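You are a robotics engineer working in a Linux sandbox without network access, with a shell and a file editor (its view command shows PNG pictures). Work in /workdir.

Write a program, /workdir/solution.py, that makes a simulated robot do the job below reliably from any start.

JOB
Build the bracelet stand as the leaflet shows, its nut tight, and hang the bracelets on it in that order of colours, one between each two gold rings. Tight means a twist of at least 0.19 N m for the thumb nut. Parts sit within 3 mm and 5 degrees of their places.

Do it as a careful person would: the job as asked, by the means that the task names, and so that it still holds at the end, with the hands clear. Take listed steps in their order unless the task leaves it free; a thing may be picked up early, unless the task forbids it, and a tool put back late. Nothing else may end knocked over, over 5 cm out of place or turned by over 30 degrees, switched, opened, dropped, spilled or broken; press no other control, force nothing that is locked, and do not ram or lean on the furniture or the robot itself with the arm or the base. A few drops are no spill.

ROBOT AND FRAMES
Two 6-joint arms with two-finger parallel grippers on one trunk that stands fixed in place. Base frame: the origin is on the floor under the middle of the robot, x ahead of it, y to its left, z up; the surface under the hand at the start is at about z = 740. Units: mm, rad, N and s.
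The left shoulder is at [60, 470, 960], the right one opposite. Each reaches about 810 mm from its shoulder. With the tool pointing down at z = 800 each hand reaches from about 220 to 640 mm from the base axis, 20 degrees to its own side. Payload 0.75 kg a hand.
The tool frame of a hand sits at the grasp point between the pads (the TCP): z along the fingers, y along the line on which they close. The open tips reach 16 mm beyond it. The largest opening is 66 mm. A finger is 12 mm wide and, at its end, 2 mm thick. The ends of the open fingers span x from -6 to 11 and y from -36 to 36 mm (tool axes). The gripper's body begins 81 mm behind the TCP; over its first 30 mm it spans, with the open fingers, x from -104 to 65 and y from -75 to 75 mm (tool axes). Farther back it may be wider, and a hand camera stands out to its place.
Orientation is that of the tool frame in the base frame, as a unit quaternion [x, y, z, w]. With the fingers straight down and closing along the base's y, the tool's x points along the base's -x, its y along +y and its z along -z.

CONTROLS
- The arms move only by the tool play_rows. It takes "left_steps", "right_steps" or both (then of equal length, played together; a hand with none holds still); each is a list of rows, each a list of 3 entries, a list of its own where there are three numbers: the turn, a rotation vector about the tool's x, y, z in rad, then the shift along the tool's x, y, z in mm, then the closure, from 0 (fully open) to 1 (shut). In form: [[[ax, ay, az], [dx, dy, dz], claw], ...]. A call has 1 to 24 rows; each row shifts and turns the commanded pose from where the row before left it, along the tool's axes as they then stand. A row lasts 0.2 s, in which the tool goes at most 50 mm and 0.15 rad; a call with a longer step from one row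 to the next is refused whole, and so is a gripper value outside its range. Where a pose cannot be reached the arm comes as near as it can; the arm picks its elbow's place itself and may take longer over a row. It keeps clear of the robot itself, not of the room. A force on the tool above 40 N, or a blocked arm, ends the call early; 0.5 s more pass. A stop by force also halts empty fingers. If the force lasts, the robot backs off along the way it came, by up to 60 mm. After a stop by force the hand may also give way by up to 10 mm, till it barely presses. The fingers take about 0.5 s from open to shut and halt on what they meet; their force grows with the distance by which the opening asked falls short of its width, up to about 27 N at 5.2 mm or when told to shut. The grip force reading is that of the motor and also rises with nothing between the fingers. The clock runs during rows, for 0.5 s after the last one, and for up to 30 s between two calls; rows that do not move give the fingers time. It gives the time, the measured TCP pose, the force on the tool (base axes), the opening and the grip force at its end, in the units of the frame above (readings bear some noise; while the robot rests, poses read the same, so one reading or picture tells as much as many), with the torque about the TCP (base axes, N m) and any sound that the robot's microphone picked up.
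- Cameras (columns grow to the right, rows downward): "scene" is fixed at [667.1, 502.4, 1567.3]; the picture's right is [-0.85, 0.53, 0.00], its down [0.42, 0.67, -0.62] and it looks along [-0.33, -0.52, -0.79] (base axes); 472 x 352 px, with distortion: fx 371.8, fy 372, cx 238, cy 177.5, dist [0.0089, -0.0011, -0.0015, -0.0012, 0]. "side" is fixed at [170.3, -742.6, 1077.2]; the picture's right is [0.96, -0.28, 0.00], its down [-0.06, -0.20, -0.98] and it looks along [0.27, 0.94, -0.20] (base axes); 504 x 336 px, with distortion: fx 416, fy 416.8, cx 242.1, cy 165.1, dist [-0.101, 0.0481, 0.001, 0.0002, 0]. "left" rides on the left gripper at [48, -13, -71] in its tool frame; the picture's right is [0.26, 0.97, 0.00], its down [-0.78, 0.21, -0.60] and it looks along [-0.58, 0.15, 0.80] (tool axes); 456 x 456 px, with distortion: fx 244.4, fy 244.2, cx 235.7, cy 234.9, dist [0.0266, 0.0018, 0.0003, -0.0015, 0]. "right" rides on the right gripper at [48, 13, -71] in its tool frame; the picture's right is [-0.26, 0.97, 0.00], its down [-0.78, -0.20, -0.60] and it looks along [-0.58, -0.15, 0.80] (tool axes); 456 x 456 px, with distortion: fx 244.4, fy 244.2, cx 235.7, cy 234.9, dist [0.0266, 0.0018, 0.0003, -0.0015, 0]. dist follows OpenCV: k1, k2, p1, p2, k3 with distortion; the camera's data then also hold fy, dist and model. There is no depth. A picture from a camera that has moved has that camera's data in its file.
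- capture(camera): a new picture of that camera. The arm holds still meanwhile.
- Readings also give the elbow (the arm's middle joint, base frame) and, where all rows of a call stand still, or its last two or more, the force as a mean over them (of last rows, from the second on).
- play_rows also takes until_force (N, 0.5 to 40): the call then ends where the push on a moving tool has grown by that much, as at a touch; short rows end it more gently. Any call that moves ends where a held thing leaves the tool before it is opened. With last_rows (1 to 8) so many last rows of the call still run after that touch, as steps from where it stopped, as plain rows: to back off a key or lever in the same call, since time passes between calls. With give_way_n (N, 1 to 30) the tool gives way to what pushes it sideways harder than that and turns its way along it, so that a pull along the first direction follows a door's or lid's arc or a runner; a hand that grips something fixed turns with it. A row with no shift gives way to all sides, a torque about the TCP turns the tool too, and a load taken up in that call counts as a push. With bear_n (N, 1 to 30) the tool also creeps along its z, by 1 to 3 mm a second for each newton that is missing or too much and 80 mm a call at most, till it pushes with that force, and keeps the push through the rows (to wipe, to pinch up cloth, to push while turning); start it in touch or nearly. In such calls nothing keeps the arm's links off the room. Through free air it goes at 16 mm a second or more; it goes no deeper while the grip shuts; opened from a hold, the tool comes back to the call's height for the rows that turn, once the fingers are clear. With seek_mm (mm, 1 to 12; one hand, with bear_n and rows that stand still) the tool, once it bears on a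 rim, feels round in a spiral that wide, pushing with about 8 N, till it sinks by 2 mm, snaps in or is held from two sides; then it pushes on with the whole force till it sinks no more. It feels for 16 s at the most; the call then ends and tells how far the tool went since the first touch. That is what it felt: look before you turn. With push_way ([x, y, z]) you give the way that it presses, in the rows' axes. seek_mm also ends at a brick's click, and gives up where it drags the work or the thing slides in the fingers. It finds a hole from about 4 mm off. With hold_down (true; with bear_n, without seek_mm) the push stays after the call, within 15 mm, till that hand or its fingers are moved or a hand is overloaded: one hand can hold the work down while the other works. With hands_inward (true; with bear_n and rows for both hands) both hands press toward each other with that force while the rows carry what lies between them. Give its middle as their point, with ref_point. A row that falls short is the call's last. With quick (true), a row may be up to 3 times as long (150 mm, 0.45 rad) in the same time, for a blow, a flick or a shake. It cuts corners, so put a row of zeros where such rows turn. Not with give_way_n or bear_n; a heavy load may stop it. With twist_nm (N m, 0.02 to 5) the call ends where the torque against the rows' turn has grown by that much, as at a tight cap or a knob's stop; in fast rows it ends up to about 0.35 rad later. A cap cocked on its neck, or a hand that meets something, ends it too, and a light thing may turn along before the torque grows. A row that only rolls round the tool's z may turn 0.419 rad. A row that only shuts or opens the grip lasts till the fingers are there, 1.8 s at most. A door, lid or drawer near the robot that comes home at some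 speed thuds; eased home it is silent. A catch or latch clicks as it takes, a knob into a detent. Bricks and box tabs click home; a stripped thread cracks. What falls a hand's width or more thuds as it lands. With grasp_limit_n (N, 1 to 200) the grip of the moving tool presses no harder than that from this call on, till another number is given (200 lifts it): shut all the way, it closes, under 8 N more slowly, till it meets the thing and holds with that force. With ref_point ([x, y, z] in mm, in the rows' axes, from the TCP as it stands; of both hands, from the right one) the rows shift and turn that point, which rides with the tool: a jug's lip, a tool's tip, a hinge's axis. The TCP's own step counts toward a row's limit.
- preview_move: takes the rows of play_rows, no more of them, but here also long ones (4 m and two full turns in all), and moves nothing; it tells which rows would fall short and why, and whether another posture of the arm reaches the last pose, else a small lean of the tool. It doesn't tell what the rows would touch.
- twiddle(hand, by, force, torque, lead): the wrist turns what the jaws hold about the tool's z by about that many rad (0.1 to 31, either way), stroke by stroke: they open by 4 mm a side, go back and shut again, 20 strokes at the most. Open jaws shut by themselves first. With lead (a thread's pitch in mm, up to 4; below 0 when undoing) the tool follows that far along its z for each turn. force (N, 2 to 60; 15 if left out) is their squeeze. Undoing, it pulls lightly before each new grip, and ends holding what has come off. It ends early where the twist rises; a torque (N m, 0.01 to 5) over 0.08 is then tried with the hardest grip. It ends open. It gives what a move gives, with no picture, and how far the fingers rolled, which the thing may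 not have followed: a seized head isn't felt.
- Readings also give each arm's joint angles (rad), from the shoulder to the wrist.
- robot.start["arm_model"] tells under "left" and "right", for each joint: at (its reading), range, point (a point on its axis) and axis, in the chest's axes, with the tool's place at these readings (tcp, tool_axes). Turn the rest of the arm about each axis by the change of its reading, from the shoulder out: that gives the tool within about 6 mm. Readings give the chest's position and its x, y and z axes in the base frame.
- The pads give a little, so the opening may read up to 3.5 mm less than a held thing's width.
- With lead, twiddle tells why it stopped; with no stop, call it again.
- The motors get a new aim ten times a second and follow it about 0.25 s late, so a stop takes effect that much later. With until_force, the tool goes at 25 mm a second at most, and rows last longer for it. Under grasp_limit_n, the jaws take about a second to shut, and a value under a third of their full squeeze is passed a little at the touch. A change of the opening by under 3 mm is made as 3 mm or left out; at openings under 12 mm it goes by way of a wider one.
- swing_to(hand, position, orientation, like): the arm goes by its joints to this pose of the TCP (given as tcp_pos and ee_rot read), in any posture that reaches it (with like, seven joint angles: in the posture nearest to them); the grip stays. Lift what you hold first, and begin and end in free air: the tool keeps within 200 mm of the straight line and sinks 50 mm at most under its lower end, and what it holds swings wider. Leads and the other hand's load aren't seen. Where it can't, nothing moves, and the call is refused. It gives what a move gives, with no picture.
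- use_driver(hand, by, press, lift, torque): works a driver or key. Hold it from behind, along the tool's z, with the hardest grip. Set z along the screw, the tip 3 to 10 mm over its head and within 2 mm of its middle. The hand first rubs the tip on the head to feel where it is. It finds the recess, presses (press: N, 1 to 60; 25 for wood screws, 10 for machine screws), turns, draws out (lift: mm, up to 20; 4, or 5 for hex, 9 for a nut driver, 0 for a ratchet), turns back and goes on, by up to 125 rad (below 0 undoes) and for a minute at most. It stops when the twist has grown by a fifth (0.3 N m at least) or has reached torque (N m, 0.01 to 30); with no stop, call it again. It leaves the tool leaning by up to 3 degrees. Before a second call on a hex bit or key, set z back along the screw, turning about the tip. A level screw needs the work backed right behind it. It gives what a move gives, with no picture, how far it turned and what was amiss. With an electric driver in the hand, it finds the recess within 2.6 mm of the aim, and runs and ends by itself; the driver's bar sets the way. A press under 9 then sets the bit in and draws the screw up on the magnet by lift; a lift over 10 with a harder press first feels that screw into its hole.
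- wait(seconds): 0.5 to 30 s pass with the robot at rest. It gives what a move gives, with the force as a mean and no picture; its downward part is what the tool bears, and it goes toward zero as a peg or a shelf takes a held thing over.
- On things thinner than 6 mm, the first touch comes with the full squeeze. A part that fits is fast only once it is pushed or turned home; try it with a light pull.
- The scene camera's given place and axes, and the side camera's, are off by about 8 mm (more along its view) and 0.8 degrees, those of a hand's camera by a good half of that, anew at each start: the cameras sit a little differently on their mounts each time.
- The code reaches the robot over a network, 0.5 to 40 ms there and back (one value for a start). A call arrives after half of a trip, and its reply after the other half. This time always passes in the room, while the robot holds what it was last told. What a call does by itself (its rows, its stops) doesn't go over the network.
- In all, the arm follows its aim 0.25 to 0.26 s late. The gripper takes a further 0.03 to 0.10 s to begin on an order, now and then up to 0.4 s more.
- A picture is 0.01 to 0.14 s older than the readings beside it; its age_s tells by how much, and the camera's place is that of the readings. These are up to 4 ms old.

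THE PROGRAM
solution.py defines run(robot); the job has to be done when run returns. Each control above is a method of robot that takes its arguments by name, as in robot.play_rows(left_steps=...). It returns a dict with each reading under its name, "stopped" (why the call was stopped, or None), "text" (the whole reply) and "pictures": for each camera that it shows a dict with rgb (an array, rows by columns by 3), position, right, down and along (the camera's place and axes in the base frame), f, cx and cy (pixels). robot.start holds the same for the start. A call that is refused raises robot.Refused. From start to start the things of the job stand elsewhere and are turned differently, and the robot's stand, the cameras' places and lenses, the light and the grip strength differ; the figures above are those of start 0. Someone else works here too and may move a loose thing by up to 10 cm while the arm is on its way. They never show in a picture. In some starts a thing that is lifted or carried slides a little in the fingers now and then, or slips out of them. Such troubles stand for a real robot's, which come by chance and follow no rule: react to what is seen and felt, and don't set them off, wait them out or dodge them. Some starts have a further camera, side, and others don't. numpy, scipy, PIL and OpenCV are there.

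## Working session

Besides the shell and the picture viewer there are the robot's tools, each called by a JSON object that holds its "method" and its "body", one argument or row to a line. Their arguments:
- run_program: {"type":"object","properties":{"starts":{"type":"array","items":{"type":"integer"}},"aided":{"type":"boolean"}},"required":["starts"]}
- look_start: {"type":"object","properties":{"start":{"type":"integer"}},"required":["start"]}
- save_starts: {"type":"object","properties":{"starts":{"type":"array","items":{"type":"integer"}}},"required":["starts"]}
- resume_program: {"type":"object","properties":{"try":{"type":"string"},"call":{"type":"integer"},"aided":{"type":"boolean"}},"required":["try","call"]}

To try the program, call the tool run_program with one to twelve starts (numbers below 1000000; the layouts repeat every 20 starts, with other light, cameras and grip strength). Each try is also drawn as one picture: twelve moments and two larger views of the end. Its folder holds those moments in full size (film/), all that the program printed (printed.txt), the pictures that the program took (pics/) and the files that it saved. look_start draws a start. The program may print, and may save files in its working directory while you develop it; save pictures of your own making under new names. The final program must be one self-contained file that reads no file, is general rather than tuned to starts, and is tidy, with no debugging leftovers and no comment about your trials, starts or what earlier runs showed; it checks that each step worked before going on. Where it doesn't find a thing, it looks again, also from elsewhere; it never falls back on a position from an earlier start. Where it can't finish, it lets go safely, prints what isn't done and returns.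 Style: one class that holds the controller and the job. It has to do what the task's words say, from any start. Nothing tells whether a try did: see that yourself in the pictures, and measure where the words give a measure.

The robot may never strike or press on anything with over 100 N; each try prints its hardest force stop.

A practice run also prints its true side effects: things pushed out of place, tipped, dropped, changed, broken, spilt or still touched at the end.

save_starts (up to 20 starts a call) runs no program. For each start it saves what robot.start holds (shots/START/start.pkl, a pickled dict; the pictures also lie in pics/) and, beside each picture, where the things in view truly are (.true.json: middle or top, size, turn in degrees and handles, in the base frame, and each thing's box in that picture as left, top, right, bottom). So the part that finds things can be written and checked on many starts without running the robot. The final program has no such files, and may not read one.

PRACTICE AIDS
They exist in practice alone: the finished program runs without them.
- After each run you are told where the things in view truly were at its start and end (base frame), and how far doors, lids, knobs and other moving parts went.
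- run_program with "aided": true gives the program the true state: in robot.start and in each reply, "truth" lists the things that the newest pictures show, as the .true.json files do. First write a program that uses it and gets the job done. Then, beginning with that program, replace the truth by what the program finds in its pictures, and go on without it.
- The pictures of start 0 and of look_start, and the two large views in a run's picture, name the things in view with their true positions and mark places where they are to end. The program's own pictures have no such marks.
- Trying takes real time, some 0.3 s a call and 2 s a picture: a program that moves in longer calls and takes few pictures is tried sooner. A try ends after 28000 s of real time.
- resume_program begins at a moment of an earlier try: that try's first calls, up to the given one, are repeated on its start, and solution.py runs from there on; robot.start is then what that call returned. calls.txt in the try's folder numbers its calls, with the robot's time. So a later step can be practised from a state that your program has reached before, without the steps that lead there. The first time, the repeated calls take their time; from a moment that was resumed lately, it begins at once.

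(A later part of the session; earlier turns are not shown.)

```bash
cd /workdir && cat src/d_find.py
```

```text
    # ------------------------------------------------------------ finding

    def discover(self, pictures, name, parent, guesses, least):
        """Tries a thing at each guess, a pose with its covariance, and keeps the best of those that
        most pictures show with a share above least. If there is none, nothing changes."""
        before, options = self.memory(), []
        self.dbg = []
        for guess, doubt in guesses:
            self.add(name, guess, doubt, parent, SHAPES[name])
            fits = [(picture, self.fit(picture, name, 0)) for picture in pictures]
            fits = [(picture, fit) for picture, fit in fits if fit]
            good = [(picture, fit) for picture, fit in fits if fit.share > least and fit.count > 16]
            self.dbg.append((round(float(sum(f.share * f.count ** 0.3 for _, f in fits)), 2), [round(float(f.share), 2) for _, f in fits], guess[:3, 3].round().tolist(), guess[:3, 2].round(1).tolist()))
            if 2 * len(good) > len(pictures):
                rating = sum(fit.share * fit.count ** 0.3 for _, fit in fits)
                options.append((rating, guess, doubt, *good[0]))
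        self.recall(before)
        self.dbg.sort(reverse=True)
        if options:
            _, guess, doubt, picture, fit = max(options, key=itemgetter(0))
            self.add(name, guess, 4 * doubt, parent, SHAPES[name])
            self.take_in(picture, name, fit)
            for picture in pictures:
                self.track(picture, name)
        self.say('FOUND' if options else 'NOT FOUND', name, self.P(name, parent) if options else '', self.dbg[:2])
        return bool(options)

    def find_base(self, name, near):
        """Looks for the board or the foot round a pose, ever wider, with each camera in turn."""
        if name == 'board':
            spacing, doubt = 50, spread((35, 35, 1), (0.05, 0.05, 3))
        else:
            spacing, doubt = 33, spread((20, 20, 0.2), (0.1, 0.1, 10))
        sweeps = (100, [0]), (200, [0, -10, 10]), (100, [-20, 20, -30, 30, -50, 50])
        for camera, (reach, yaws) in product(('scene',) + HANDS, sweeps):
            steps = range(-reach, reach + 1, spacing)
            guesses = [(near @ pose((x, y, 0)) @ spun(yaw), doubt)
                       for x, y, yaw in product(steps, steps, yaws)]
            if self.discover([self.capture(camera)], name, self.parent.get(name), guesses, 0.55):
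                return
            self.clear_off()
        raise RuntimeError(f'the {name} is nowhere to be seen')

    def shown(self, picture, points):
        """The pixels of those points on the board that nothing known hides in a picture."""
        camera, points = self.where(picture['camera']), apply(self.where('board'), points)
        seen = apply(inverse(camera), points)
        covered = hidden(camera[:3, 3], points, self.screen(None, picture['camera']))
        return project(picture, seen[in_view(picture, seen) & ~covered])

    def gold_spots(self, picture):
        """The places on and round the board where a picture shows gold, or the white glare on a
        small shiny face, that is nothing known."""
        x, y = np.mgrid[-200:200:3., -420:420:3.]
        z = np.interp(board_edge(x, y), (0, 25), (13, 1))
        camera = self.where(picture['camera'])
        places = apply(self.where('board'), np.stack([x, y, z], -1))
        seen = apply(inverse(camera), places)
        pixels = project(picture, seen)
        white = pick(picture['rgb'].min(2), pixels)
        glare = cv2.morphologyEx(white, cv2.MORPH_TOPHAT, np.ones((15, 15))) > 90
        gold = (pick(np.float32(goldness(picture)), pixels) + glare / 2) * in_view(picture, seen)
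        some = gold > 0.1
        solids = self.screen(None, picture['camera'], margin=3)
        gold[some] *= ~hidden(camera[:3, 3], places[some], solids)
        gold[abs(board_edge(x, y)) < 7] *= 0.5
        gold = cv2.GaussianBlur(gold, (0, 0), 3.5)
        peaks = np.argwhere((gold == cv2.dilate(gold, np.ones((9, 9)))) & (gold > 0.12))
        return [(x[i, j], y[i, j]) for i, j in sorted(peaks, key=lambda ij: -gold[tuple(ij)])[:4]]

    def spot(self, picture, name, least=0.45):
        """Looks for the sleeve or the nut in a picture. Tells whether it is there."""
        self.shapes.pop(name, None)
        half, yaws = (16, range(0, 90, 18)) if name == 'sleeve' else (11, [0])
        guesses = [guess for x, y in self.gold_spots(picture)
                   for guess in resting_poses(x, y, half, yaws)]
        found = self.discover([picture], name, 'board', guesses, least)
        if found and self.value[name][2, 2] > np.cos(2 * DEG):
            self.lying.add(name)
        elif found:
            self.lying.discard(name)
        return found

    def scan(self, x, y):
        """Looks down on a place on the board with the nearer hand. Tells whether it can."""
        hand = 'left' if y >= 0 else 'right'
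        target = apply(self.where('board'), corners(around(x, 55), around(y, 90), (30, 30))[::2])
        if abs(y) < 120:
            self.park(OTHER[hand])
        if not self.view(hand, target, -15 * SIDE[hand], 70, 260, but=self.shapes):
            return False
        self.look(hand)
        return True

    def keepsake(self, picture, label):
        """A hand camera's picture for later use. Its camera stays behind over the board, under the
        label, and a mask leaves out the fingers and the edges of what is known."""
        camera, unknown = picture['camera'], np.ones(picture['rgb'].shape[:2], np.float32)
        for name in self.shapes:
            at = self.relative(name, camera)[0]
            points = self.visible_contour(picture, name, at)[0]
            for pixel in np.rint(project(picture, apply(at, points))).astype(int):
                cv2.circle(unknown, pixel, 4, 0, cv2.FILLED)
        for thing, at in self.arm(self.parent[camera])[:2]:
            points = apply(inverse(self.where(camera)) @ at, thing.points[thing.points[:, 2] > -40])
            cv2.fillConvexPoly(unknown, cv2.convexHull(np.int32(project(picture, points))), 0)
        self.add(label, np.eye(4), 0, camera)
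        self.attach(label, 'board')
        kept = dict(picture, camera=label, eye=self.value[label], unknown=unknown)
        kept.pop('strength', None)
        return kept

    def look_round(self, target, distance, sights):
        """Pictures of target points on the board along several lines of sight (heading and dip)."""
        hand, pictures = 'left' if target[:, 1].mean() > 0 else 'right', []
        self.park(OTHER[hand])
        for heading, dip in sights:
            if self.view(hand, apply(self.where('board'), target), -heading * SIDE[hand], dip,
                         distance, but=self.shapes):
                self.look(hand)
                pictures.append(self.keepsake(self.picture, f'view {len(pictures)}'))
        self.park(hand)
        return pictures

    def usual_places(self, name):
        """The poses on the board at which a part is kept or mounted, as far as they are free."""
        mate = self.relative(ONTO[name], 'board')[0]
        if name not in BAYS:
            kept = [pose(ON_BOARD[name])] if name in ON_BOARD else []
            return kept + [mate @ at @ spun(yaw)
                           for at, yaw in product(COURSES[name][2:], range(-30, 46, 15))]
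        hung = [mate @ pose((0, y * np.sign(BAYS[name]), HANGING)) for y in range(31, 128, 8)]
        taken = [self.relative(other, 'board')[0] for other in BAYS if other in self.shapes]
        return [at for at in SLOTS + hung if all(norm((at - other)[:3, 3]) > 14 for other in taken)]

    def colouring(self, picture, name, at):
        """How well a picture's colours suit a missing part at a pose on the board, from 0 to 1."""
        thing = SHAPES[name]
        pixels = self.shown(picture, apply(at, thing.beads if name in BAYS else thing.points * 0.9))
        return pick(likeness(picture, name), pixels[None]).mean() if len(pixels) else 0

    def plausible(self, pictures, name, at):
        """Whether a missing part at a pose on the board rests on something and has its colour."""
        points = apply(at, SHAPES[name].points)
        solids = gather([(thing, self.relative(other, 'board')[0], 0)
                         for other, thing in self.shapes.items()])
        afloat = min(gap(points, solids), points[:, 2].min() - TABLE)
        if afloat > 5.5 or afloat < -5.5 and name not in BAYS:
            return False
        colourings = (self.colouring(picture, name, at) for picture in pictures)
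        return name in ('post', 'bar') or max(colourings) > 0.3

    def candidates(self, pictures, name, place, scatter):
        """The plausible poses of a missing part round a place on the board, the best first."""
        poses = hunt(name, pictures, place, scatter, self.random) if pictures else []
        return [at for at in poses if self.plausible(pictures, name, at)]

    def glimpse(self, name, place):
        """The likeliest pose of a missing part round a place on the board, from afar, or None."""
        area = corners(around(place[0], 85), around(place[1], 100), (20, 20))
        pictures = self.look_round(area, 320, ((10, 75), (80, 55), (-5, 45)))
        poses = self.candidates(pictures, name, place, 65)
        doubt = spread(2, 160 / SHAPES[name].size)
        guesses = [(at, doubt) for at in poses + self.usual_places(name)]
        if not self.discover(pictures, name, 'board', guesses, 0.42):
            return poses[0] if poses else None
        self.shapes.pop(name)
        return self.value[name]

    def confirm(self, name, at):
        """Looks closely whether a part is near a pose on the board, and which way round."""
        thing = SHAPES[name]
        box = apply(at, corners(*zip(thing.points.min(0), thing.points.max(0))))
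        pictures = self.look_round(box, 115 + 0.7 * thing.size, ((10, 65), (70, 45), (25, 25)))
        poses = [at] + self.candidates(pictures, name, box[:, :2].mean(0), 18)[:1]
        guesses = [(some @ turned, spread(2, 160 / thing.size))
                   for some in poses for turned in lookalikes(thing)]
        return self.discover(pictures, name, 'board', guesses, 0.44 if name in GOLDEN else 0.48)

    def search(self, name):
        """Looks for a missing part, first round its last place, then all over the board."""
        self.shapes.pop(name, None)
        last = self.relative(name, 'board')[0][:2, 3] if name in self.value else np.zeros(2)
        if name in self.lying and self.scan(*last) and self.spot(self.picture, name):
            return
        self.lying.discard(name)
        for place in [last] + sorted(SURVEY, key=lambda xy: norm(xy - last)):
            at = self.glimpse(name, np.array(place))
            if at is not None and self.confirm(name, at):
                return
        raise RuntimeError(f'the {name} is nowhere to be seen')

    def refit(self, name):
        """Searches the latest picture widely for how a part has slid or rolled in the fingers."""
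        lever = adjoint(inverse(self.value[name]) @ pose(PINCH))
        doubt, twist = self.leeway(name, 3) + spread(1, 1), lever[:, 3 if name == 'bar' else 4]
        guesses = [(self.value[name] @ motion(twist * angle), doubt)
                   for angle in np.linspace(-0.5, 0.5, 41)]
        return self.discover([self.picture], name, self.parent[name], guesses, 0.45)

    def inspect(self, name):
        """Takes a closer look at how a small part lies."""
        place = self.where(name)[:3, 3]
        hand = 'left' if self.value[name][1, 3] > -40 else 'right'
        self.park(OTHER[hand])
        if self.view(hand, place + corners(14, 14, (8, 8)), -30 * SIDE[hand], 55, 150, but=(name,)):
            self.look(hand)
            if not self.spot(self.picture, name):
                self.search(name)

    def slot_colour(self, slot):
        """The colour of the bracelet in a slot, as the latest picture shows it, or None."""
        ring = circle(RING_RADIUS, 1, 0, 60)
        pixels = self.shown(self.picture, ring[ring[:, 2] > 5] + slot[:3, 3])
        if len(pixels) < 12:
            return None
        return np.median(pick(self.picture['rgb'], pixels[None])[0], axis=0)

    def survey(self, _):
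        """Finds the board and everything on it, and gets to know the arms on the way."""
        for hand in HANDS:
            self.find_fingers(self.capture(hand))
        self.find_base('board', self.site)
        self.site = self.where('board')
        for name, place in ON_BOARD.items():
            self.add(name, pose(place), spread((1, 1, 0.2), (0.3, 0.3, 1)), 'board', SHAPES[name])
        for name, slot in zip(BAYS, SLOTS):
            self.add(name, slot, RACKED, 'board', SHAPES[name])
        for hand in HANDS:
            self.park(hand)
            self.look(hand)
            self.find_fingers(self.picture)
        for name in BAYS:
            self.shapes.pop(name)
        colours = [[] for _ in SLOTS]
        for count, place in enumerate(SURVEY + SECOND_SURVEY):
            missing = [name for name in GOLDEN if name not in self.shapes]
            if count >= 4 and not missing and all(colours):
                break
            if self.scan(*place):
                self.find_fingers(self.picture)
                for name in missing:
                    self.spot(self.picture, name, 0.52 if name == 'sleeve' else 0.45)
                for colour, seen in zip(map(self.slot_colour, SLOTS), colours):
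                    if colour is not None:
                        seen.append(colour)
        self.site = self.where('board')
        if not all(colours):
            raise RuntimeError('the bracelets cannot all be seen')
        hues = np.array([hue(np.median(seen, axis=0)) for seen in colours])
        self.say('HUES', hues.round())
        misfit = hue_gap(hues[:, None], list(HUES.values()))
        for slot, index in zip(SLOTS, linear_sum_assignment(misfit ** 2)[1]):
            name = list(HUES)[index]
            self.add(name, slot, RACKED, 'board', SHAPES[name])
```

```bash
cd /workdir && cat src/f_job.py
```

```text
    # ------------------------------------------------------------ the steps

    def insert(self, hand, name, tool, mouth):
        """Feels a held part into its mate with light, circling touches. At the mouth they meet.

        As the wrist gives, the part creeps the way the fingers point, so it starts a bit short."""
        def above(height, aside=(0, 0)):
            return tool(pose((*aside, height)) @ mouth)

        def enters(height, free):
            """Moves the part to a height unless it is in already. Tells whether it is in."""
            if not self.progress(name):
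                self.move(hand, above(height), step=3, free=free)
                self.watch(name)
            return self.progress(name)

        aside = -0.6 * above(0)[:2, 2]
        for _ in range(10):
            for _ in range(4):
                if enters(8, not self.touching[hand]) or enters(3.5, True):
                    self.say('CAUGHT', name, self.P(name, ONTO[name]))
                    return
                if norm(self.offset(name, mouth)[:2]) < 1.3:
                    break
            self.say('HOVER', name, self.P(name, ONTO[name]), aside)
            spiral = [above(2.5 - 0.4 * k, aside + 0.12 * k * turn(0, 0, 0.9 * k)[0, :2])
                      for k in range(17)]
            self.trace(hand, spiral + [above(-5, aside)], free=False)
            self.watch(name)
            self.say('PECK', name, self.P(name, ONTO[name]))
            offset = self.offset(name, mouth)
            if offset[2] < -2 and enters(-5 - ENTERED[name], False):
                return
            self.say('NOT IN', name, self.P(name, ONTO[name]))
            aside = np.clip((aside - offset[:2]) / 2, -2, 2) + self.random.normal(size=2) * 0.3
        raise RuntimeError(f'the {name} does not go in')

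    def observe(self, hand, name, tools):
        """Has the free hand watch from the side where a part meets its mate, clear of the poses
        through which the working hand will go."""
        _, target, widest, dip, distance = MOUTHS[name]
        heading = SIDE[hand] * np.clip(90 + SIDE[hand] * yaw_of(tools[0], 2), 20, widest)
        if not self.view(OTHER[hand], apply(self.where(ONTO[name]), target), heading, dip, distance,
                         but=(name, 'post', 'bar'), others=tools):
            self.park(OTHER[hand])
            self.say('NO OBSERVER')
        self.say('OBSERVER', self.where(OTHER[hand])[:3, 3], self.where(OTHER[hand])[:3, 2] * 10)

    def bring(self, name):
        """Fetches a part and starts it onto its mate, while the free hand watches from the side.

        Gives the hand, and the function for the tool's poses."""
        hand, tool = self.fetch(name)
        course, mouth = COURSES[name], MOUTHS[name][0]
        started = self.progress(name)
        if not started:
            self.travel(hand, tool(course[0]))
            self.look(hand, name, slack=3)
        self.observe(hand, name, [tool(at) for at in course[mouth:] + course[:mouth]])
        self.watch(name, slack=3)
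        if not started:
            for at in course[1:mouth]:
                self.move(hand, tool(at), step=5)
                self.watch(name)
            self.insert(hand, name, tool, course[mouth])
        return hand, tool

    def lower(self, name):
        """Takes a part down its course to its seat, and lets it go there."""
        hand, tool = self.bring(name)
        seat = COURSES[name][-1]
        for at in COURSES[name][self.progress(name):-1]:
            self.move(hand, tool(at), step=5, free=False)
            self.watch(name)
        for push in (1, 2, 3, 3):
            self.move(hand, tool(raised(seat, -push)), step=4, free=False)
            self.watch(name)
            self.say('SEAT', name, self.P(name, ONTO[name]))
            if self.offset(name, seat)[2] < 2:
                break
        self.release(hand, name, ONTO[name])
        self.watch(name)
        self.withdraw(hand)
        self.watch(name)
        self.say('LEFT', name, self.P(name, ONTO[name]))

    def seated(self, name):
        return self.parent[name] not in HANDS and norm(self.offset(name, COURSES[name][-1])) < 3.5

    def mount(self, name):
        """Puts the post into the foot, or the sleeve or the bar onto the post."""
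        if not self.seated(name):
            self.lower(name)
        if not self.seated(name):
            raise lost(name)
        self.settle(name)

    def settle(self, name):
        """From now on a part is known to be in its seat, but for the play of the joints."""
        rest = COURSES[name][-1]
        self.add(name, rest, POST_PLAY if name == 'post' else spread(0.4, 1), ONTO[name])
        if name == 'post':
            self.seats = {'post': (rest, POST_PLAY)}
        if name == 'bar':
            lever = adjoint(inverse(rest))
            self.seats = {'bar': (self.seats['post'][0] @ rest, lever @ POST_PLAY @ lever.T),
                          'post': (inverse(rest), spread((0.5, 0.5, 0.1), (0.1, 0.1, 2)))}
            self.attach('sleeve', 'foot')
            self.add('bar', *self.seats['bar'], 'foot')
            self.add('post', *self.seats['post'], 'bar')

    def start_nut(self, name):
        """Sets the nut on its stud and gives it a first turn."""
        hand, tool = self.bring(name)
        tools = [tool(pose((0, 0, 32.5)) @ spun(-70 * share)) for share in self.eased(9)]
        self.trace(hand, tools, free=False)
        self.watch(name)
        self.release(hand, name, 'bar')
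        self.withdraw(hand)
        self.watch(name)
        self.say('LEFT', name, self.P(name, ONTO[name]))
        if not self.progress(name):
            raise lost(name)

    def nut_tool(self, yaw, pitch):
        """The tool pose with the fingertips a little past the middle of the nut on its stud."""
        return pose(self.where('nut')[:3, 3]) @ pinching((0, 0, 4), yaw, pitch) @ pose((0, 0, 5.5))

    def attend_nut(self):
        """Puts the hand that can turn farthest round the nut, and has the other watch.

        Gives that hand, the first and the last yaw of its clockwise stroke, and its pitch."""
        strokes = []
        for hand, pitch in product(HANDS, (50, 56, 62)):
            solids, first = self.obstacles(hand, but=('nut', 'post'), postures=()), None
            for yaw in range(130, -131, -5):
                tools = [self.nut_tool(yaw + 5, pitch), self.nut_tool(yaw, pitch)]
                if self.merit(hand, tools, 44, solids) < 3:
                    first = None
                else:
                    first = yaw + 5 if first is None else first
                    strokes.append((hand, first, yaw, pitch))
        if not strokes:
            raise RuntimeError('no hand can get at the nut')
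        hand, first, last, pitch = max(strokes, key=lambda s: min(s[1] - s[2], 115) - s[3] / 2)
        self.say('STROKE', hand, first, last, pitch)
        tools = [self.nut_tool(first + (last - first) * share, pitch)
                 for share in (0.5, 0, 0.25, 0.75, 1)]
        self.observe(hand, 'nut', tools)
        self.set_opening(hand, 44)
        self.travel(hand, behind(tools[0], 40))
        for distance in (20, 0):
            self.watch('nut')
            self.move(hand, behind(self.nut_tool((first + last) / 2, pitch), distance), step=6)
        return hand, first, last, pitch

    def swing(self, hand, yaw, pitch, step=7.5, **options):
        """Turns a hand about the nut, by up to step degrees to a row."""
        along = self.where(hand)[:3, 2]
        now = np.array([np.arctan2(along[1], along[0]), np.arccos(-along[2])]) / DEG
        way = (yaw, pitch) - now
        tools = [self.nut_tool(*now + way * share) for share in self.eased(norm(way) / step)]
        self.trace(hand, tools, **options)

    def grip_nut(self, hand, yaw, pitch):
        """Swings the open fingers round the nut to a yaw, and shuts them."""
        height = max(self.value['nut'][2, 3] - 0.2, NUT_SEAT)
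        self.add('nut', pose((0, 0, height)), spread((0.6, 0.6, 0.3), 1), 'bar')
        self.swing(hand, yaw, pitch)
        self.look(OTHER[hand], 'nut', slack=0.5)
        self.close_in(hand, 'nut', lambda: self.nut_tool(yaw, pitch))
        self.set_opening(hand, 0)
        if self.width(hand) < 15:
            raise lost('nut')

    def let_nut_go(self, hand):
        self.set_opening(hand, 44)
        self.shake_up(hand)

    def stroke(self, hand, first, last, pitch):
        """Grips the nut, turns it and lets it go. Tells whether it withstood a tight twist."""
        self.grip_nut(hand, first, pitch)
        try:
            self.swing(hand, last, pitch, (first - last) / 15, free=False, twist_nm=TIGHT)
        except RuntimeError as stop:
            if 'torque grew' not in str(stop) and 'left the tool' not in str(stop):
                raise
        reached = 'torque grew' in str(self.reading['stopped'])
        self.let_nut_go(hand)
        return reached

    def tighten(self, name):
        """Runs the nut down in long strokes, then turns it in short, slow ones till it has twice
        withstood the twist that is asked for, or the fingers can do no more."""
        if self.parent[name] in HANDS or not self.progress(name):
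            self.start_nut(name)
        self.attach(name, 'bar')
        hand, first, last, pitch = self.attend_nut()
        middle, slow, withstood = (first + last) / 2, 0, 0
        for _ in range(3000 // (first - last) + 18):
            down = self.value[name][2, 3] < NUT_SEAT + 0.6
            yaws = np.clip((first, last), middle - 30, middle + 30) if down else (first, last)
            reached = self.stroke(hand, *yaws, pitch)
            withstood += reached and self.value[name][2, 3] < NUT_SEAT + 1
            slow += down
            self.say('stroke', reached, slow, self.P(name, 'bar')[2], self.P('bar', 'foot')[5], self.P('foot', 'board')[5], self.T())
            if withstood == 2 or slow == 18:
                break
        else:
            raise RuntimeError('the nut does not go down')
        if not withstood:
            print(f'Not done: the fingers slip on the nut before its twist reads {TIGHT} N m.')
        self.withdraw(hand)
        self.loosen('foot', FOOT_PLAY)
        self.look_over()
        self.say('FOOT', self.P('foot', 'board'), round(self.askew(), 2), self.P('bar', 'foot'), self.T())
        if self.askew() > 0.6:
            self.straighten()

    def look_over(self, *names):
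        """Looks at the whole stand from both sides. Tells for each what was found."""
        target = apply(self.where('bar'), corners(10, 110, 30))
        for hand in HANDS:
            self.view(hand, target, -45 * SIDE[hand], 25, 260, but=self.shapes)
        return [self.look(hand, *names, slack=2) for hand in HANDS]

    def askew(self):
        """How far the stand leans or is twisted within the play of its joints, as the share of the
        tolerance that this takes up at the outer bays."""
        bays = [(0, y, 0) for y in BAYS.values()]
        shifts = apply(self.value['bar'], bays) - apply(self.seats['bar'][0], bays)
        return norm(shifts, axis=1).max() / TOLERANCE[0]

    def straighten(self):
        """Takes the stand by its nut and sets it upright and square on its foot."""
        hand, first, last, pitch = self.attend_nut()
        for _ in range(3):
            self.watch('nut')
            self.say('ASKEW', round(self.askew(), 2), self.P('bar', 'foot'), self.T())
            if self.askew() < 0.6:
                break
            self.grip_nut(hand, (first + last) / 2, pitch)
            for _ in range(3):
                self.watch('nut')
                if self.askew() > 0.35:
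                    upright = self.where('foot') @ self.seats['bar'][0]
                    self.move(hand, upright @ self.relative(hand, 'bar')[0], step=2, free=False)
            self.let_nut_go(hand)
        self.withdraw(hand)

    def misplaced(self, name):
        """How far a bracelet is off the middle of its bay, or off square, in tolerances."""
        skew = np.arccos(min(abs(self.relative(name, 'bar')[0][1, 1]), 1)) / DEG
        return max(np.divide((norm(self.offset(name, COURSES[name][-1])), skew), TOLERANCE))

    def thread(self, name):
        """Leads a bracelet along the bar to its bay, and lets it down there."""
        hand, tool = self.fetch(name)
        course = COURSES[name]
        started = self.progress(name)
        if not started:
            self.travel(hand, tool(course[0]))
        low = raised(course[-1], 1.5)
        for at in course[max(started, 1):-1] + [low]:
            self.look(hand, name, slack=2)
            self.move(hand, tool(at), step=5)
        self.close_in(hand, name, lambda: tool(low), within=1)
        self.release(hand, name, 'bar')
        self.withdraw(hand)
        seen = self.look(hand, name, slack=3)[name]
        self.say('HUNG', name, seen, self.offset(name, course[-1]), self.skew(name), self.P('bar', 'foot')[5], self.T(name))
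        if not seen:
            raise lost(name)
        if norm(self.offset(name, course[-1])) > 8:
            raise RuntimeError(f'the {name} bracelet does not hang in its bay')

    def hang(self, name):
        """Hangs a bracelet in its bay, and takes it again if it is not in the middle of it."""
        for _ in range(3):
            self.thread(name)
            if self.misplaced(name) < 0.75:
                return

    def faults(self):
        """The parts of the finished stand that are out of place."""
        looks = self.look_over(*BAYS)
        for name in BAYS:
            if all(found[name] is False for found in looks):
                raise lost(name)
        self.say('CHECK', self.P('bar', 'foot'), [(self.offset(name, COURSES[name][-1]).round(1).tolist(), self.skew(name)) for name in BAYS])
        errors = {**{name: self.misplaced(name) for name in BAYS}, 'bar': self.askew()}
        return [name for name, error in errors.items() if error > 0.9]

    def check(self, _):
        """Puts right what has shifted on the finished stand."""
        faults = self.faults()
        for _ in range(2):
            for name in faults:
                if name in BAYS:
                    self.thread(name)
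                else:
                    self.straighten()
            faults = faults and self.faults()
        if faults:
            print(f'Not done: these are not quite in their places: {", ".join(faults)}.')

    # ------------------------------------------------------------ seeing it through

    def clear_off(self):
        """Opens the empty hands, draws them back from whatever is near, and parks them."""
        empty = [hand for hand in HANDS if not self.held(hand)]
        for hand in empty:
            self.set_opening(hand, max(self.opening[hand], self.width(hand) + 20))
            if self.room(hand, self.joints(hand), self.obstacles(hand)) < 15:
                with suppress(RuntimeError):
                    self.withdraw(hand)
        for hand in empty:
            with suppress(RuntimeError):
                self.park(hand)

    def recover(self, missing):
        """Takes stock after a mishap: of what the hands hold, and of the missing thing, if any.

        A part that gives trouble again while on its mate is let go there, to be taken afresh."""
        self.clear_off()
        for hand in HANDS:
            for name in self.held(hand):
                self.look(hand, name, slack=3)
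                self.refit(name)
                if len(self.troubles) > 1 and self.progress(name):
                    self.let_go()
                    missing = name
        if missing in ('board', 'foot'):
            self.find_base(missing, self.value[missing])
        elif missing and self.parent[missing] not in HANDS:
            self.search(missing)

    def persist(self, step, name):
        """Tries a step till it has worked, with a new look at things after each mishap."""
        self.troubles = []
        while len(self.troubles) < 8:
            try:
                if self.troubles:
                    self.recover(getattr(self.troubles[-1], 'missing', None))
                for part in self.done + [name]:
                    if part in COURSES and part not in self.shapes:
                        self.search(part)
                step(name)
                return
            except Exception as trouble:
                print(f'Mishap: {trouble}.')
                self.troubles.append(trouble)
                self.say('TROUBLE', name, trouble, [f.name + ':' + str(f.lineno) for f in traceback.extract_tb(trouble.__traceback__)][1:])
                self.mark(f'trouble_{name}{len(self.troubles)}')
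        raise RuntimeError(self.troubles[-1])

    def let_go(self):
        """Empties the hands without dropping anything, and takes them clear."""
        for hand in HANDS:
            for name in self.held(hand):
                with suppress(RuntimeError):
                    if self.progress(name):
                        self.release(hand, name, ONTO[name])
                    else:
                        self.clear_off()
                        self.put_down(name)
        with suppress(RuntimeError):
            self.clear_off()

    def work(self):
        """Does the job in the leaflet's order."""
        steps = [(self.survey, 'board', 'finding the parts'),
                 (self.mount, 'post', 'putting the post into the foot'),
                 (self.mount, 'sleeve', 'sliding the sleeve down the post'),
                 (self.mount, 'bar', 'setting the bar on the post'),
                 (self.tighten, 'nut', 'screwing the nut tight'),
                 *[(self.hang, name, f'hanging the {name} bracelet') for name in BAYS],
                 (self.check, 'foot', 'looking the stand over')]
        try:
            for step, name, _ in steps[len(self.done):]:
                self.persist(step, name)
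                self.done.append(name)
                self.mark(name)
        except RuntimeError as trouble:
            left = ', '.join(words for _, _, words in steps[len(self.done):])
            print(f'Stopped: {trouble}. Not done: {left}.')
        self.let_go()
```

```bash
cd /workdir && cat src/e_hands.py
```

```text
    # ------------------------------------------------------------ choosing how to hold

    def merit(self, hand, tools, opening, solids):
        """Rates tool poses by the room and the reach that they leave. Below 5 it gets tight."""
        postures = [joint_angles(hand, tool) for tool in tools]
        if any(q is None for q in postures) or abs(np.diff(postures, axis=0)).max(initial=0) > 3:
            return -np.inf
        worst = 16.
        for tool, q in zip(tools, postures):
            worst = min(worst, 606 - stretch(hand, tool), 2 + 80 * spare_angle(q),
                        *self.gaps(hand, q, solids, opening) * (2.2, 2.2, 1, 1))
            if worst < -2:
                return -np.inf
        slant = np.arccos(-tools[0][2, 2]) / DEG
        awkward = abs(slant - 55) / 15 + abs(postures[0][3:] - EASY_WRIST).sum() / 3
        return worst + 2 * min(worst - 5, 0) - awkward

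    def best_turn(self, hand, name, tool, width):
        """How a part held with the tool so is best turned on its course: the merit and the turn."""
        base, solids = self.where(ONTO[name]), self.obstacles(hand, but=(name,), postures=())
        if name in BAYS and abs(tool[1, 2]) > 0.5:
            return -np.inf, None

        def rate(turned):
            tools = [base @ at @ turned @ tool for at in COURSES[name]]
            return self.merit(hand, tools + [behind(tools[-1], 45)], width + 10, solids)

        return max(((rate(turned), turned) for turned in SYMMETRIES[name]), key=itemgetter(0))

    def best_taking(self, name, at, prospects, lift=45, postures=(), leans=(0,)):
        """The best way to take a part that is at a pose: its merit, the hand and the hold.

        The prospects give each hand's and hold's merit for what comes after. The other arm counts
        only in the postures given. If the tool leans sideways, the part turns as the fingers shut.
        After several mishaps, chance has a say, so that other holds get their turn."""
        best = (-np.inf, None, None)
        for (hand, after), angle in product(prospects.items(), leans):
            solids = self.obstacles(hand, but=(name,), postures=postures)
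            lean = pose(PINCH, turn(angle * DEG, 0, 0)) @ pose(-PINCH)
            for (way, prospect), symmetry in product(zip(HOLDS[name], after), SYMMETRIES[name]):
                cost = way.cost + abs(angle) / 4 + 4 * len(self.troubles[1:]) * self.random.random()
                if max(prospect, 16 - DETOUR) - cost > best[0]:
                    tool = at @ symmetry @ way.tool @ lean
                    tools = [tool, behind(tool, 26), behind(tool, 55), raised(tool, lift)]
                    merit = self.merit(hand, tools, way.opening, solids)
                    merit = max(min(merit, prospect) + merit / 10, merit - DETOUR) - cost
                    if merit > best[0] and self.merit(hand, [tool], way.width, solids) > -np.inf:
                        best = merit, hand, SimpleNamespace(tool=inverse(at) @ tool, lean=lean,
                                                            width=way.width, opening=way.opening)
        return best

    def prospects(self, name, hands=HANDS):
        """For each hand, how well each hold suits a part's course."""
        return {hand: [self.best_turn(hand, name, way.tool, way.width)[0] for way in HOLDS[name]]
                for hand in hands}

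    # ------------------------------------------------------------ taking and placing

    def tool_for(self, name, at):
        """The tool pose that brings a held part to a pose."""
        return at @ inverse(self.value[name])

    def offset(self, name, at):
        """How far a part's origin is from that of a pose on its course."""
        return self.relative(name, ONTO[name])[0][:3, 3] - at[:3, 3]

    def progress(self, name):
        """The number of the next pose on a part's course, once it is on its mate; else 0."""
        course = COURSES[name][:-1] if name in BAYS else COURSES[name]
        mouth = 2 if name in BAYS else MOUTHS[name][0]
        aside = 12 if name in BAYS else 4 if self.parent[name] in HANDS else 8
        along = unit(course[1][:3, 3] - course[0][:3, 3])
        beyond = self.offset(name, course[mouth])
        if beyond @ along < ENTERED[name] or norm(np.cross(beyond, along)) > aside:
            return 0
        return sum(self.offset(name, at) @ along > 0 for at in course[:-1])

    def watch(self, name, slack=0.5, hands=HANDS):
        """Looks at a part with each hand. If they can see its place, it has to be there."""
        seen = [self.look(hand, name, slack=slack)[name] for hand in hands]
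        if False in seen and True not in seen:
            raise lost(name)

    def close_in(self, hand, name, goal, within=1.5):
        """Corrects by sight till the tool is at the pose that the function goal gives."""
        for _ in range(3):
            self.look(hand, name)
            if norm(between(self.where(hand), goal())[:3]) < within:
                return
            self.move(hand, goal(), step=3)

    def take(self, hand, name, way):
        """Brings the fingers round a part, shuts them and checks that they hold it."""
        def ready(distance=0):
            return behind(self.where(name) @ way.tool, distance)

        self.set_opening(hand, way.opening)
        self.travel(hand, ready(55))
        for distance in (26, 0):
            self.watch(name, 3 if distance else 1, [hand])
            solids = self.obstacles(hand, but=(name,))
            if self.merit(hand, [ready(), ready(26)], way.opening, solids) < -25:
                raise RuntimeError(f'there is no room to take the {name}')
            self.move(hand, ready(distance + 24), ready(distance), step=8 if distance else 5)
        self.close_in(hand, name, ready)
        self.set_opening(hand, 0)
        if not way.width - 5 < self.width(hand) < way.width + 2:
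            raise RuntimeError(f'the fingers missed the {name}')
        self.shake_up(hand)
        self.touching[hand] = True
        self.attach(name, hand)
        self.value[name] = way.lean @ self.value[name]
        self.loosen(name, spread(1, 160 / SHAPES[name].size))
        self.look(hand, name)

    def release(self, hand, name, onto):
        self.attach(name, onto)
        self.set_opening(hand, self.width(hand) + 20)
        self.shake_up(hand)
        self.loosen(name, spread(1, 120 / SHAPES[name].size))

    def withdraw(self, hand):
        """Draws a hand back along its fingers, as far as the joints allow."""
        goals = [behind(self.where(hand), distance) for distance in (45, 35, 25, 15)]
        within = (goal for goal in goals if joint_angles(hand, goal) is not None)
        self.move(hand, next(within, goals[-1]), step=8)

    def pick_up(self, name):
        """Takes a part from where it lies. In a tight spot the hand lifts less, or also leans."""
        at = self.relative(name, 'board')[0]
        if name in GOLDEN and at[2, 3] < 12 and at[2, 2] > 0.7:
            self.inspect(name)
        prospects, options = self.prospects(name), []
        for lift, leans in ((45, [0]), (12, [0]), (12, [10, -10, 20, -20])):
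            lift = 0.1 if self.progress(name) else lift
            best = self.best_taking(name, self.where(name), prospects, lift, leans=leans)
            options.append((*best, lift))
            if best[0] > -DETOUR:
                break
        merit, hand, way, lift = max(options, key=itemgetter(0))
        if merit == -np.inf:
            raise RuntimeError(f'the {name} lies where no hand can take it')
        self.say('PICK', name, hand, round(merit, 1), (self.where(name) @ way.tool)[:3, 2] * 10, self.P(name, 'board'))
        self.park(OTHER[hand])
        self.take(hand, name, way)
        self.move(hand, raised(self.where(hand), lift), step=5)
        self.look(hand, name, slack=3)

    def hand_over(self, name):
        """Passes a part to the other hand, holding it out so that it can be taken well."""
        giver, taker = self.parent[name], OTHER[self.parent[name]]
        side, prospects, offers = SIDE[giver], self.prospects(name, [taker]), []
        place = self.site[0, 3] - 65, 45 * side, self.site[2, 3] + 288
        for roll, yaw, pitch in product((0, 90, -90, 45, -45, 160), (90, 45), (65, 90, 35)):
            tool = pose(place, tool_axes(-yaw * side, pitch, roll * side))
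            q = joint_angles(giver, tool)
            if q is not None and spare_angle(q) > 0.1:
                merit = self.best_taking(name, tool @ self.value[name], prospects, 0, [q])[0]
                offers.append((merit, tool))
                if merit > 4:
                    break
        self.park(taker)
        self.travel(giver, max(offers, key=itemgetter(0))[1])
        self.look(giver, name, slack=3)
        merit, _, way = self.best_taking(name, self.where(name), prospects, 0, [self.joints(giver)])
        if way is None:
            raise RuntimeError(f'the {name} cannot be handed over')
        self.say('OVER', name, round(merit, 1), len(offers), (self.where(name) @ way.tool)[:3, 2] * 10)
        self.take(taker, name, way)
        self.set_opening(giver, self.width(giver) + 20)
        self.withdraw(giver)
        self.park(giver)
        self.look(taker, name, slack=3)

    def free_places(self, name, solids):
        """Random poses in which a part can rest on the board, well clear of the solids."""
        board, points = self.where('board'), SHAPES[name].points
        for x, y, yaw in self.random.uniform(-1, 1, (6000, 3)) * (120, 270, 180):
            at = pose((x, y, 0)) @ spun(yaw) @ self.random.choice(SYMMETRIES[name])
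            at = board @ raised(at, -apply(at, points)[:, 2].min())
            if gap(apply(raised(at, 17), points), solids) > 16:
                yield at

    def put_down(self, name):
        """Lays a part where it can be taken again in a way that suits its course. Tells whether
        there is such a place."""
        hand, prospects, board = self.parent[name], self.prospects(name), self.where('board')
        solids, options = self.obstacles(hand, but=(name,), postures=()), []
        for at in self.free_places(name, solids):
            tool = self.tool_for(name, raised(at, 2.5))
            tools = [tool, raised(tool, 30), behind(tool, 45)]
            if self.merit(hand, tools, self.width(hand) + 20, solids) > 2:
                options.append((self.best_taking(name, at, prospects)[0], inverse(board) @ at))
                if options[-1][0] > 7 - len(options) / 8 or len(options) > 150:
                    break
        if not options:
            return False
        rest = max(options, key=itemgetter(0))[1]
        self.say('PUT', name, max(options, key=itemgetter(0))[0], rest[:3, 3])
        self.travel(hand, self.tool_for(name, board @ raised(rest, 30)))
        for height in (8, 0):
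            self.look(hand, name)
            goal = self.tool_for(name, self.where('board') @ raised(rest, height))
            self.move(hand, goal, step=4, free=height > 0)
        self.release(hand, name, 'board')
        self.withdraw(hand)
        self.look(hand, name, slack=3)
        return True

    def fetch(self, name):
        """Gets a part into a hand that can bring it to its place.

        Gives that hand, and a function that tells the tool's pose for a pose on the course."""
        for least in (3, -4, -8, -8):
            if self.parent[name] not in HANDS:
                self.pick_up(name)
            hand = self.parent[name]
            if self.progress(name):
                now = self.relative(name, ONTO[name])[0]
                angles = [norm(between(spin, now)[3:]) for spin in SYMMETRIES[name]]
                merit, turned = np.inf, SYMMETRIES[name][np.argmin(angles)]
            else:
                tool = inverse(self.value[name])
                merit, turned = self.best_turn(hand, name, tool, self.width(hand))
            self.say('TURN', name, hand, round(merit, 1), 'width', self.width(hand))
            if merit > least:
                return hand, lambda at: self.tool_for(name, self.where(ONTO[name]) @ at @ turned)
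            if name not in GOLDEN or not self.put_down(name):
                self.hand_over(name)
        raise RuntimeError(f'no hand can bring the {name} to its place')
```

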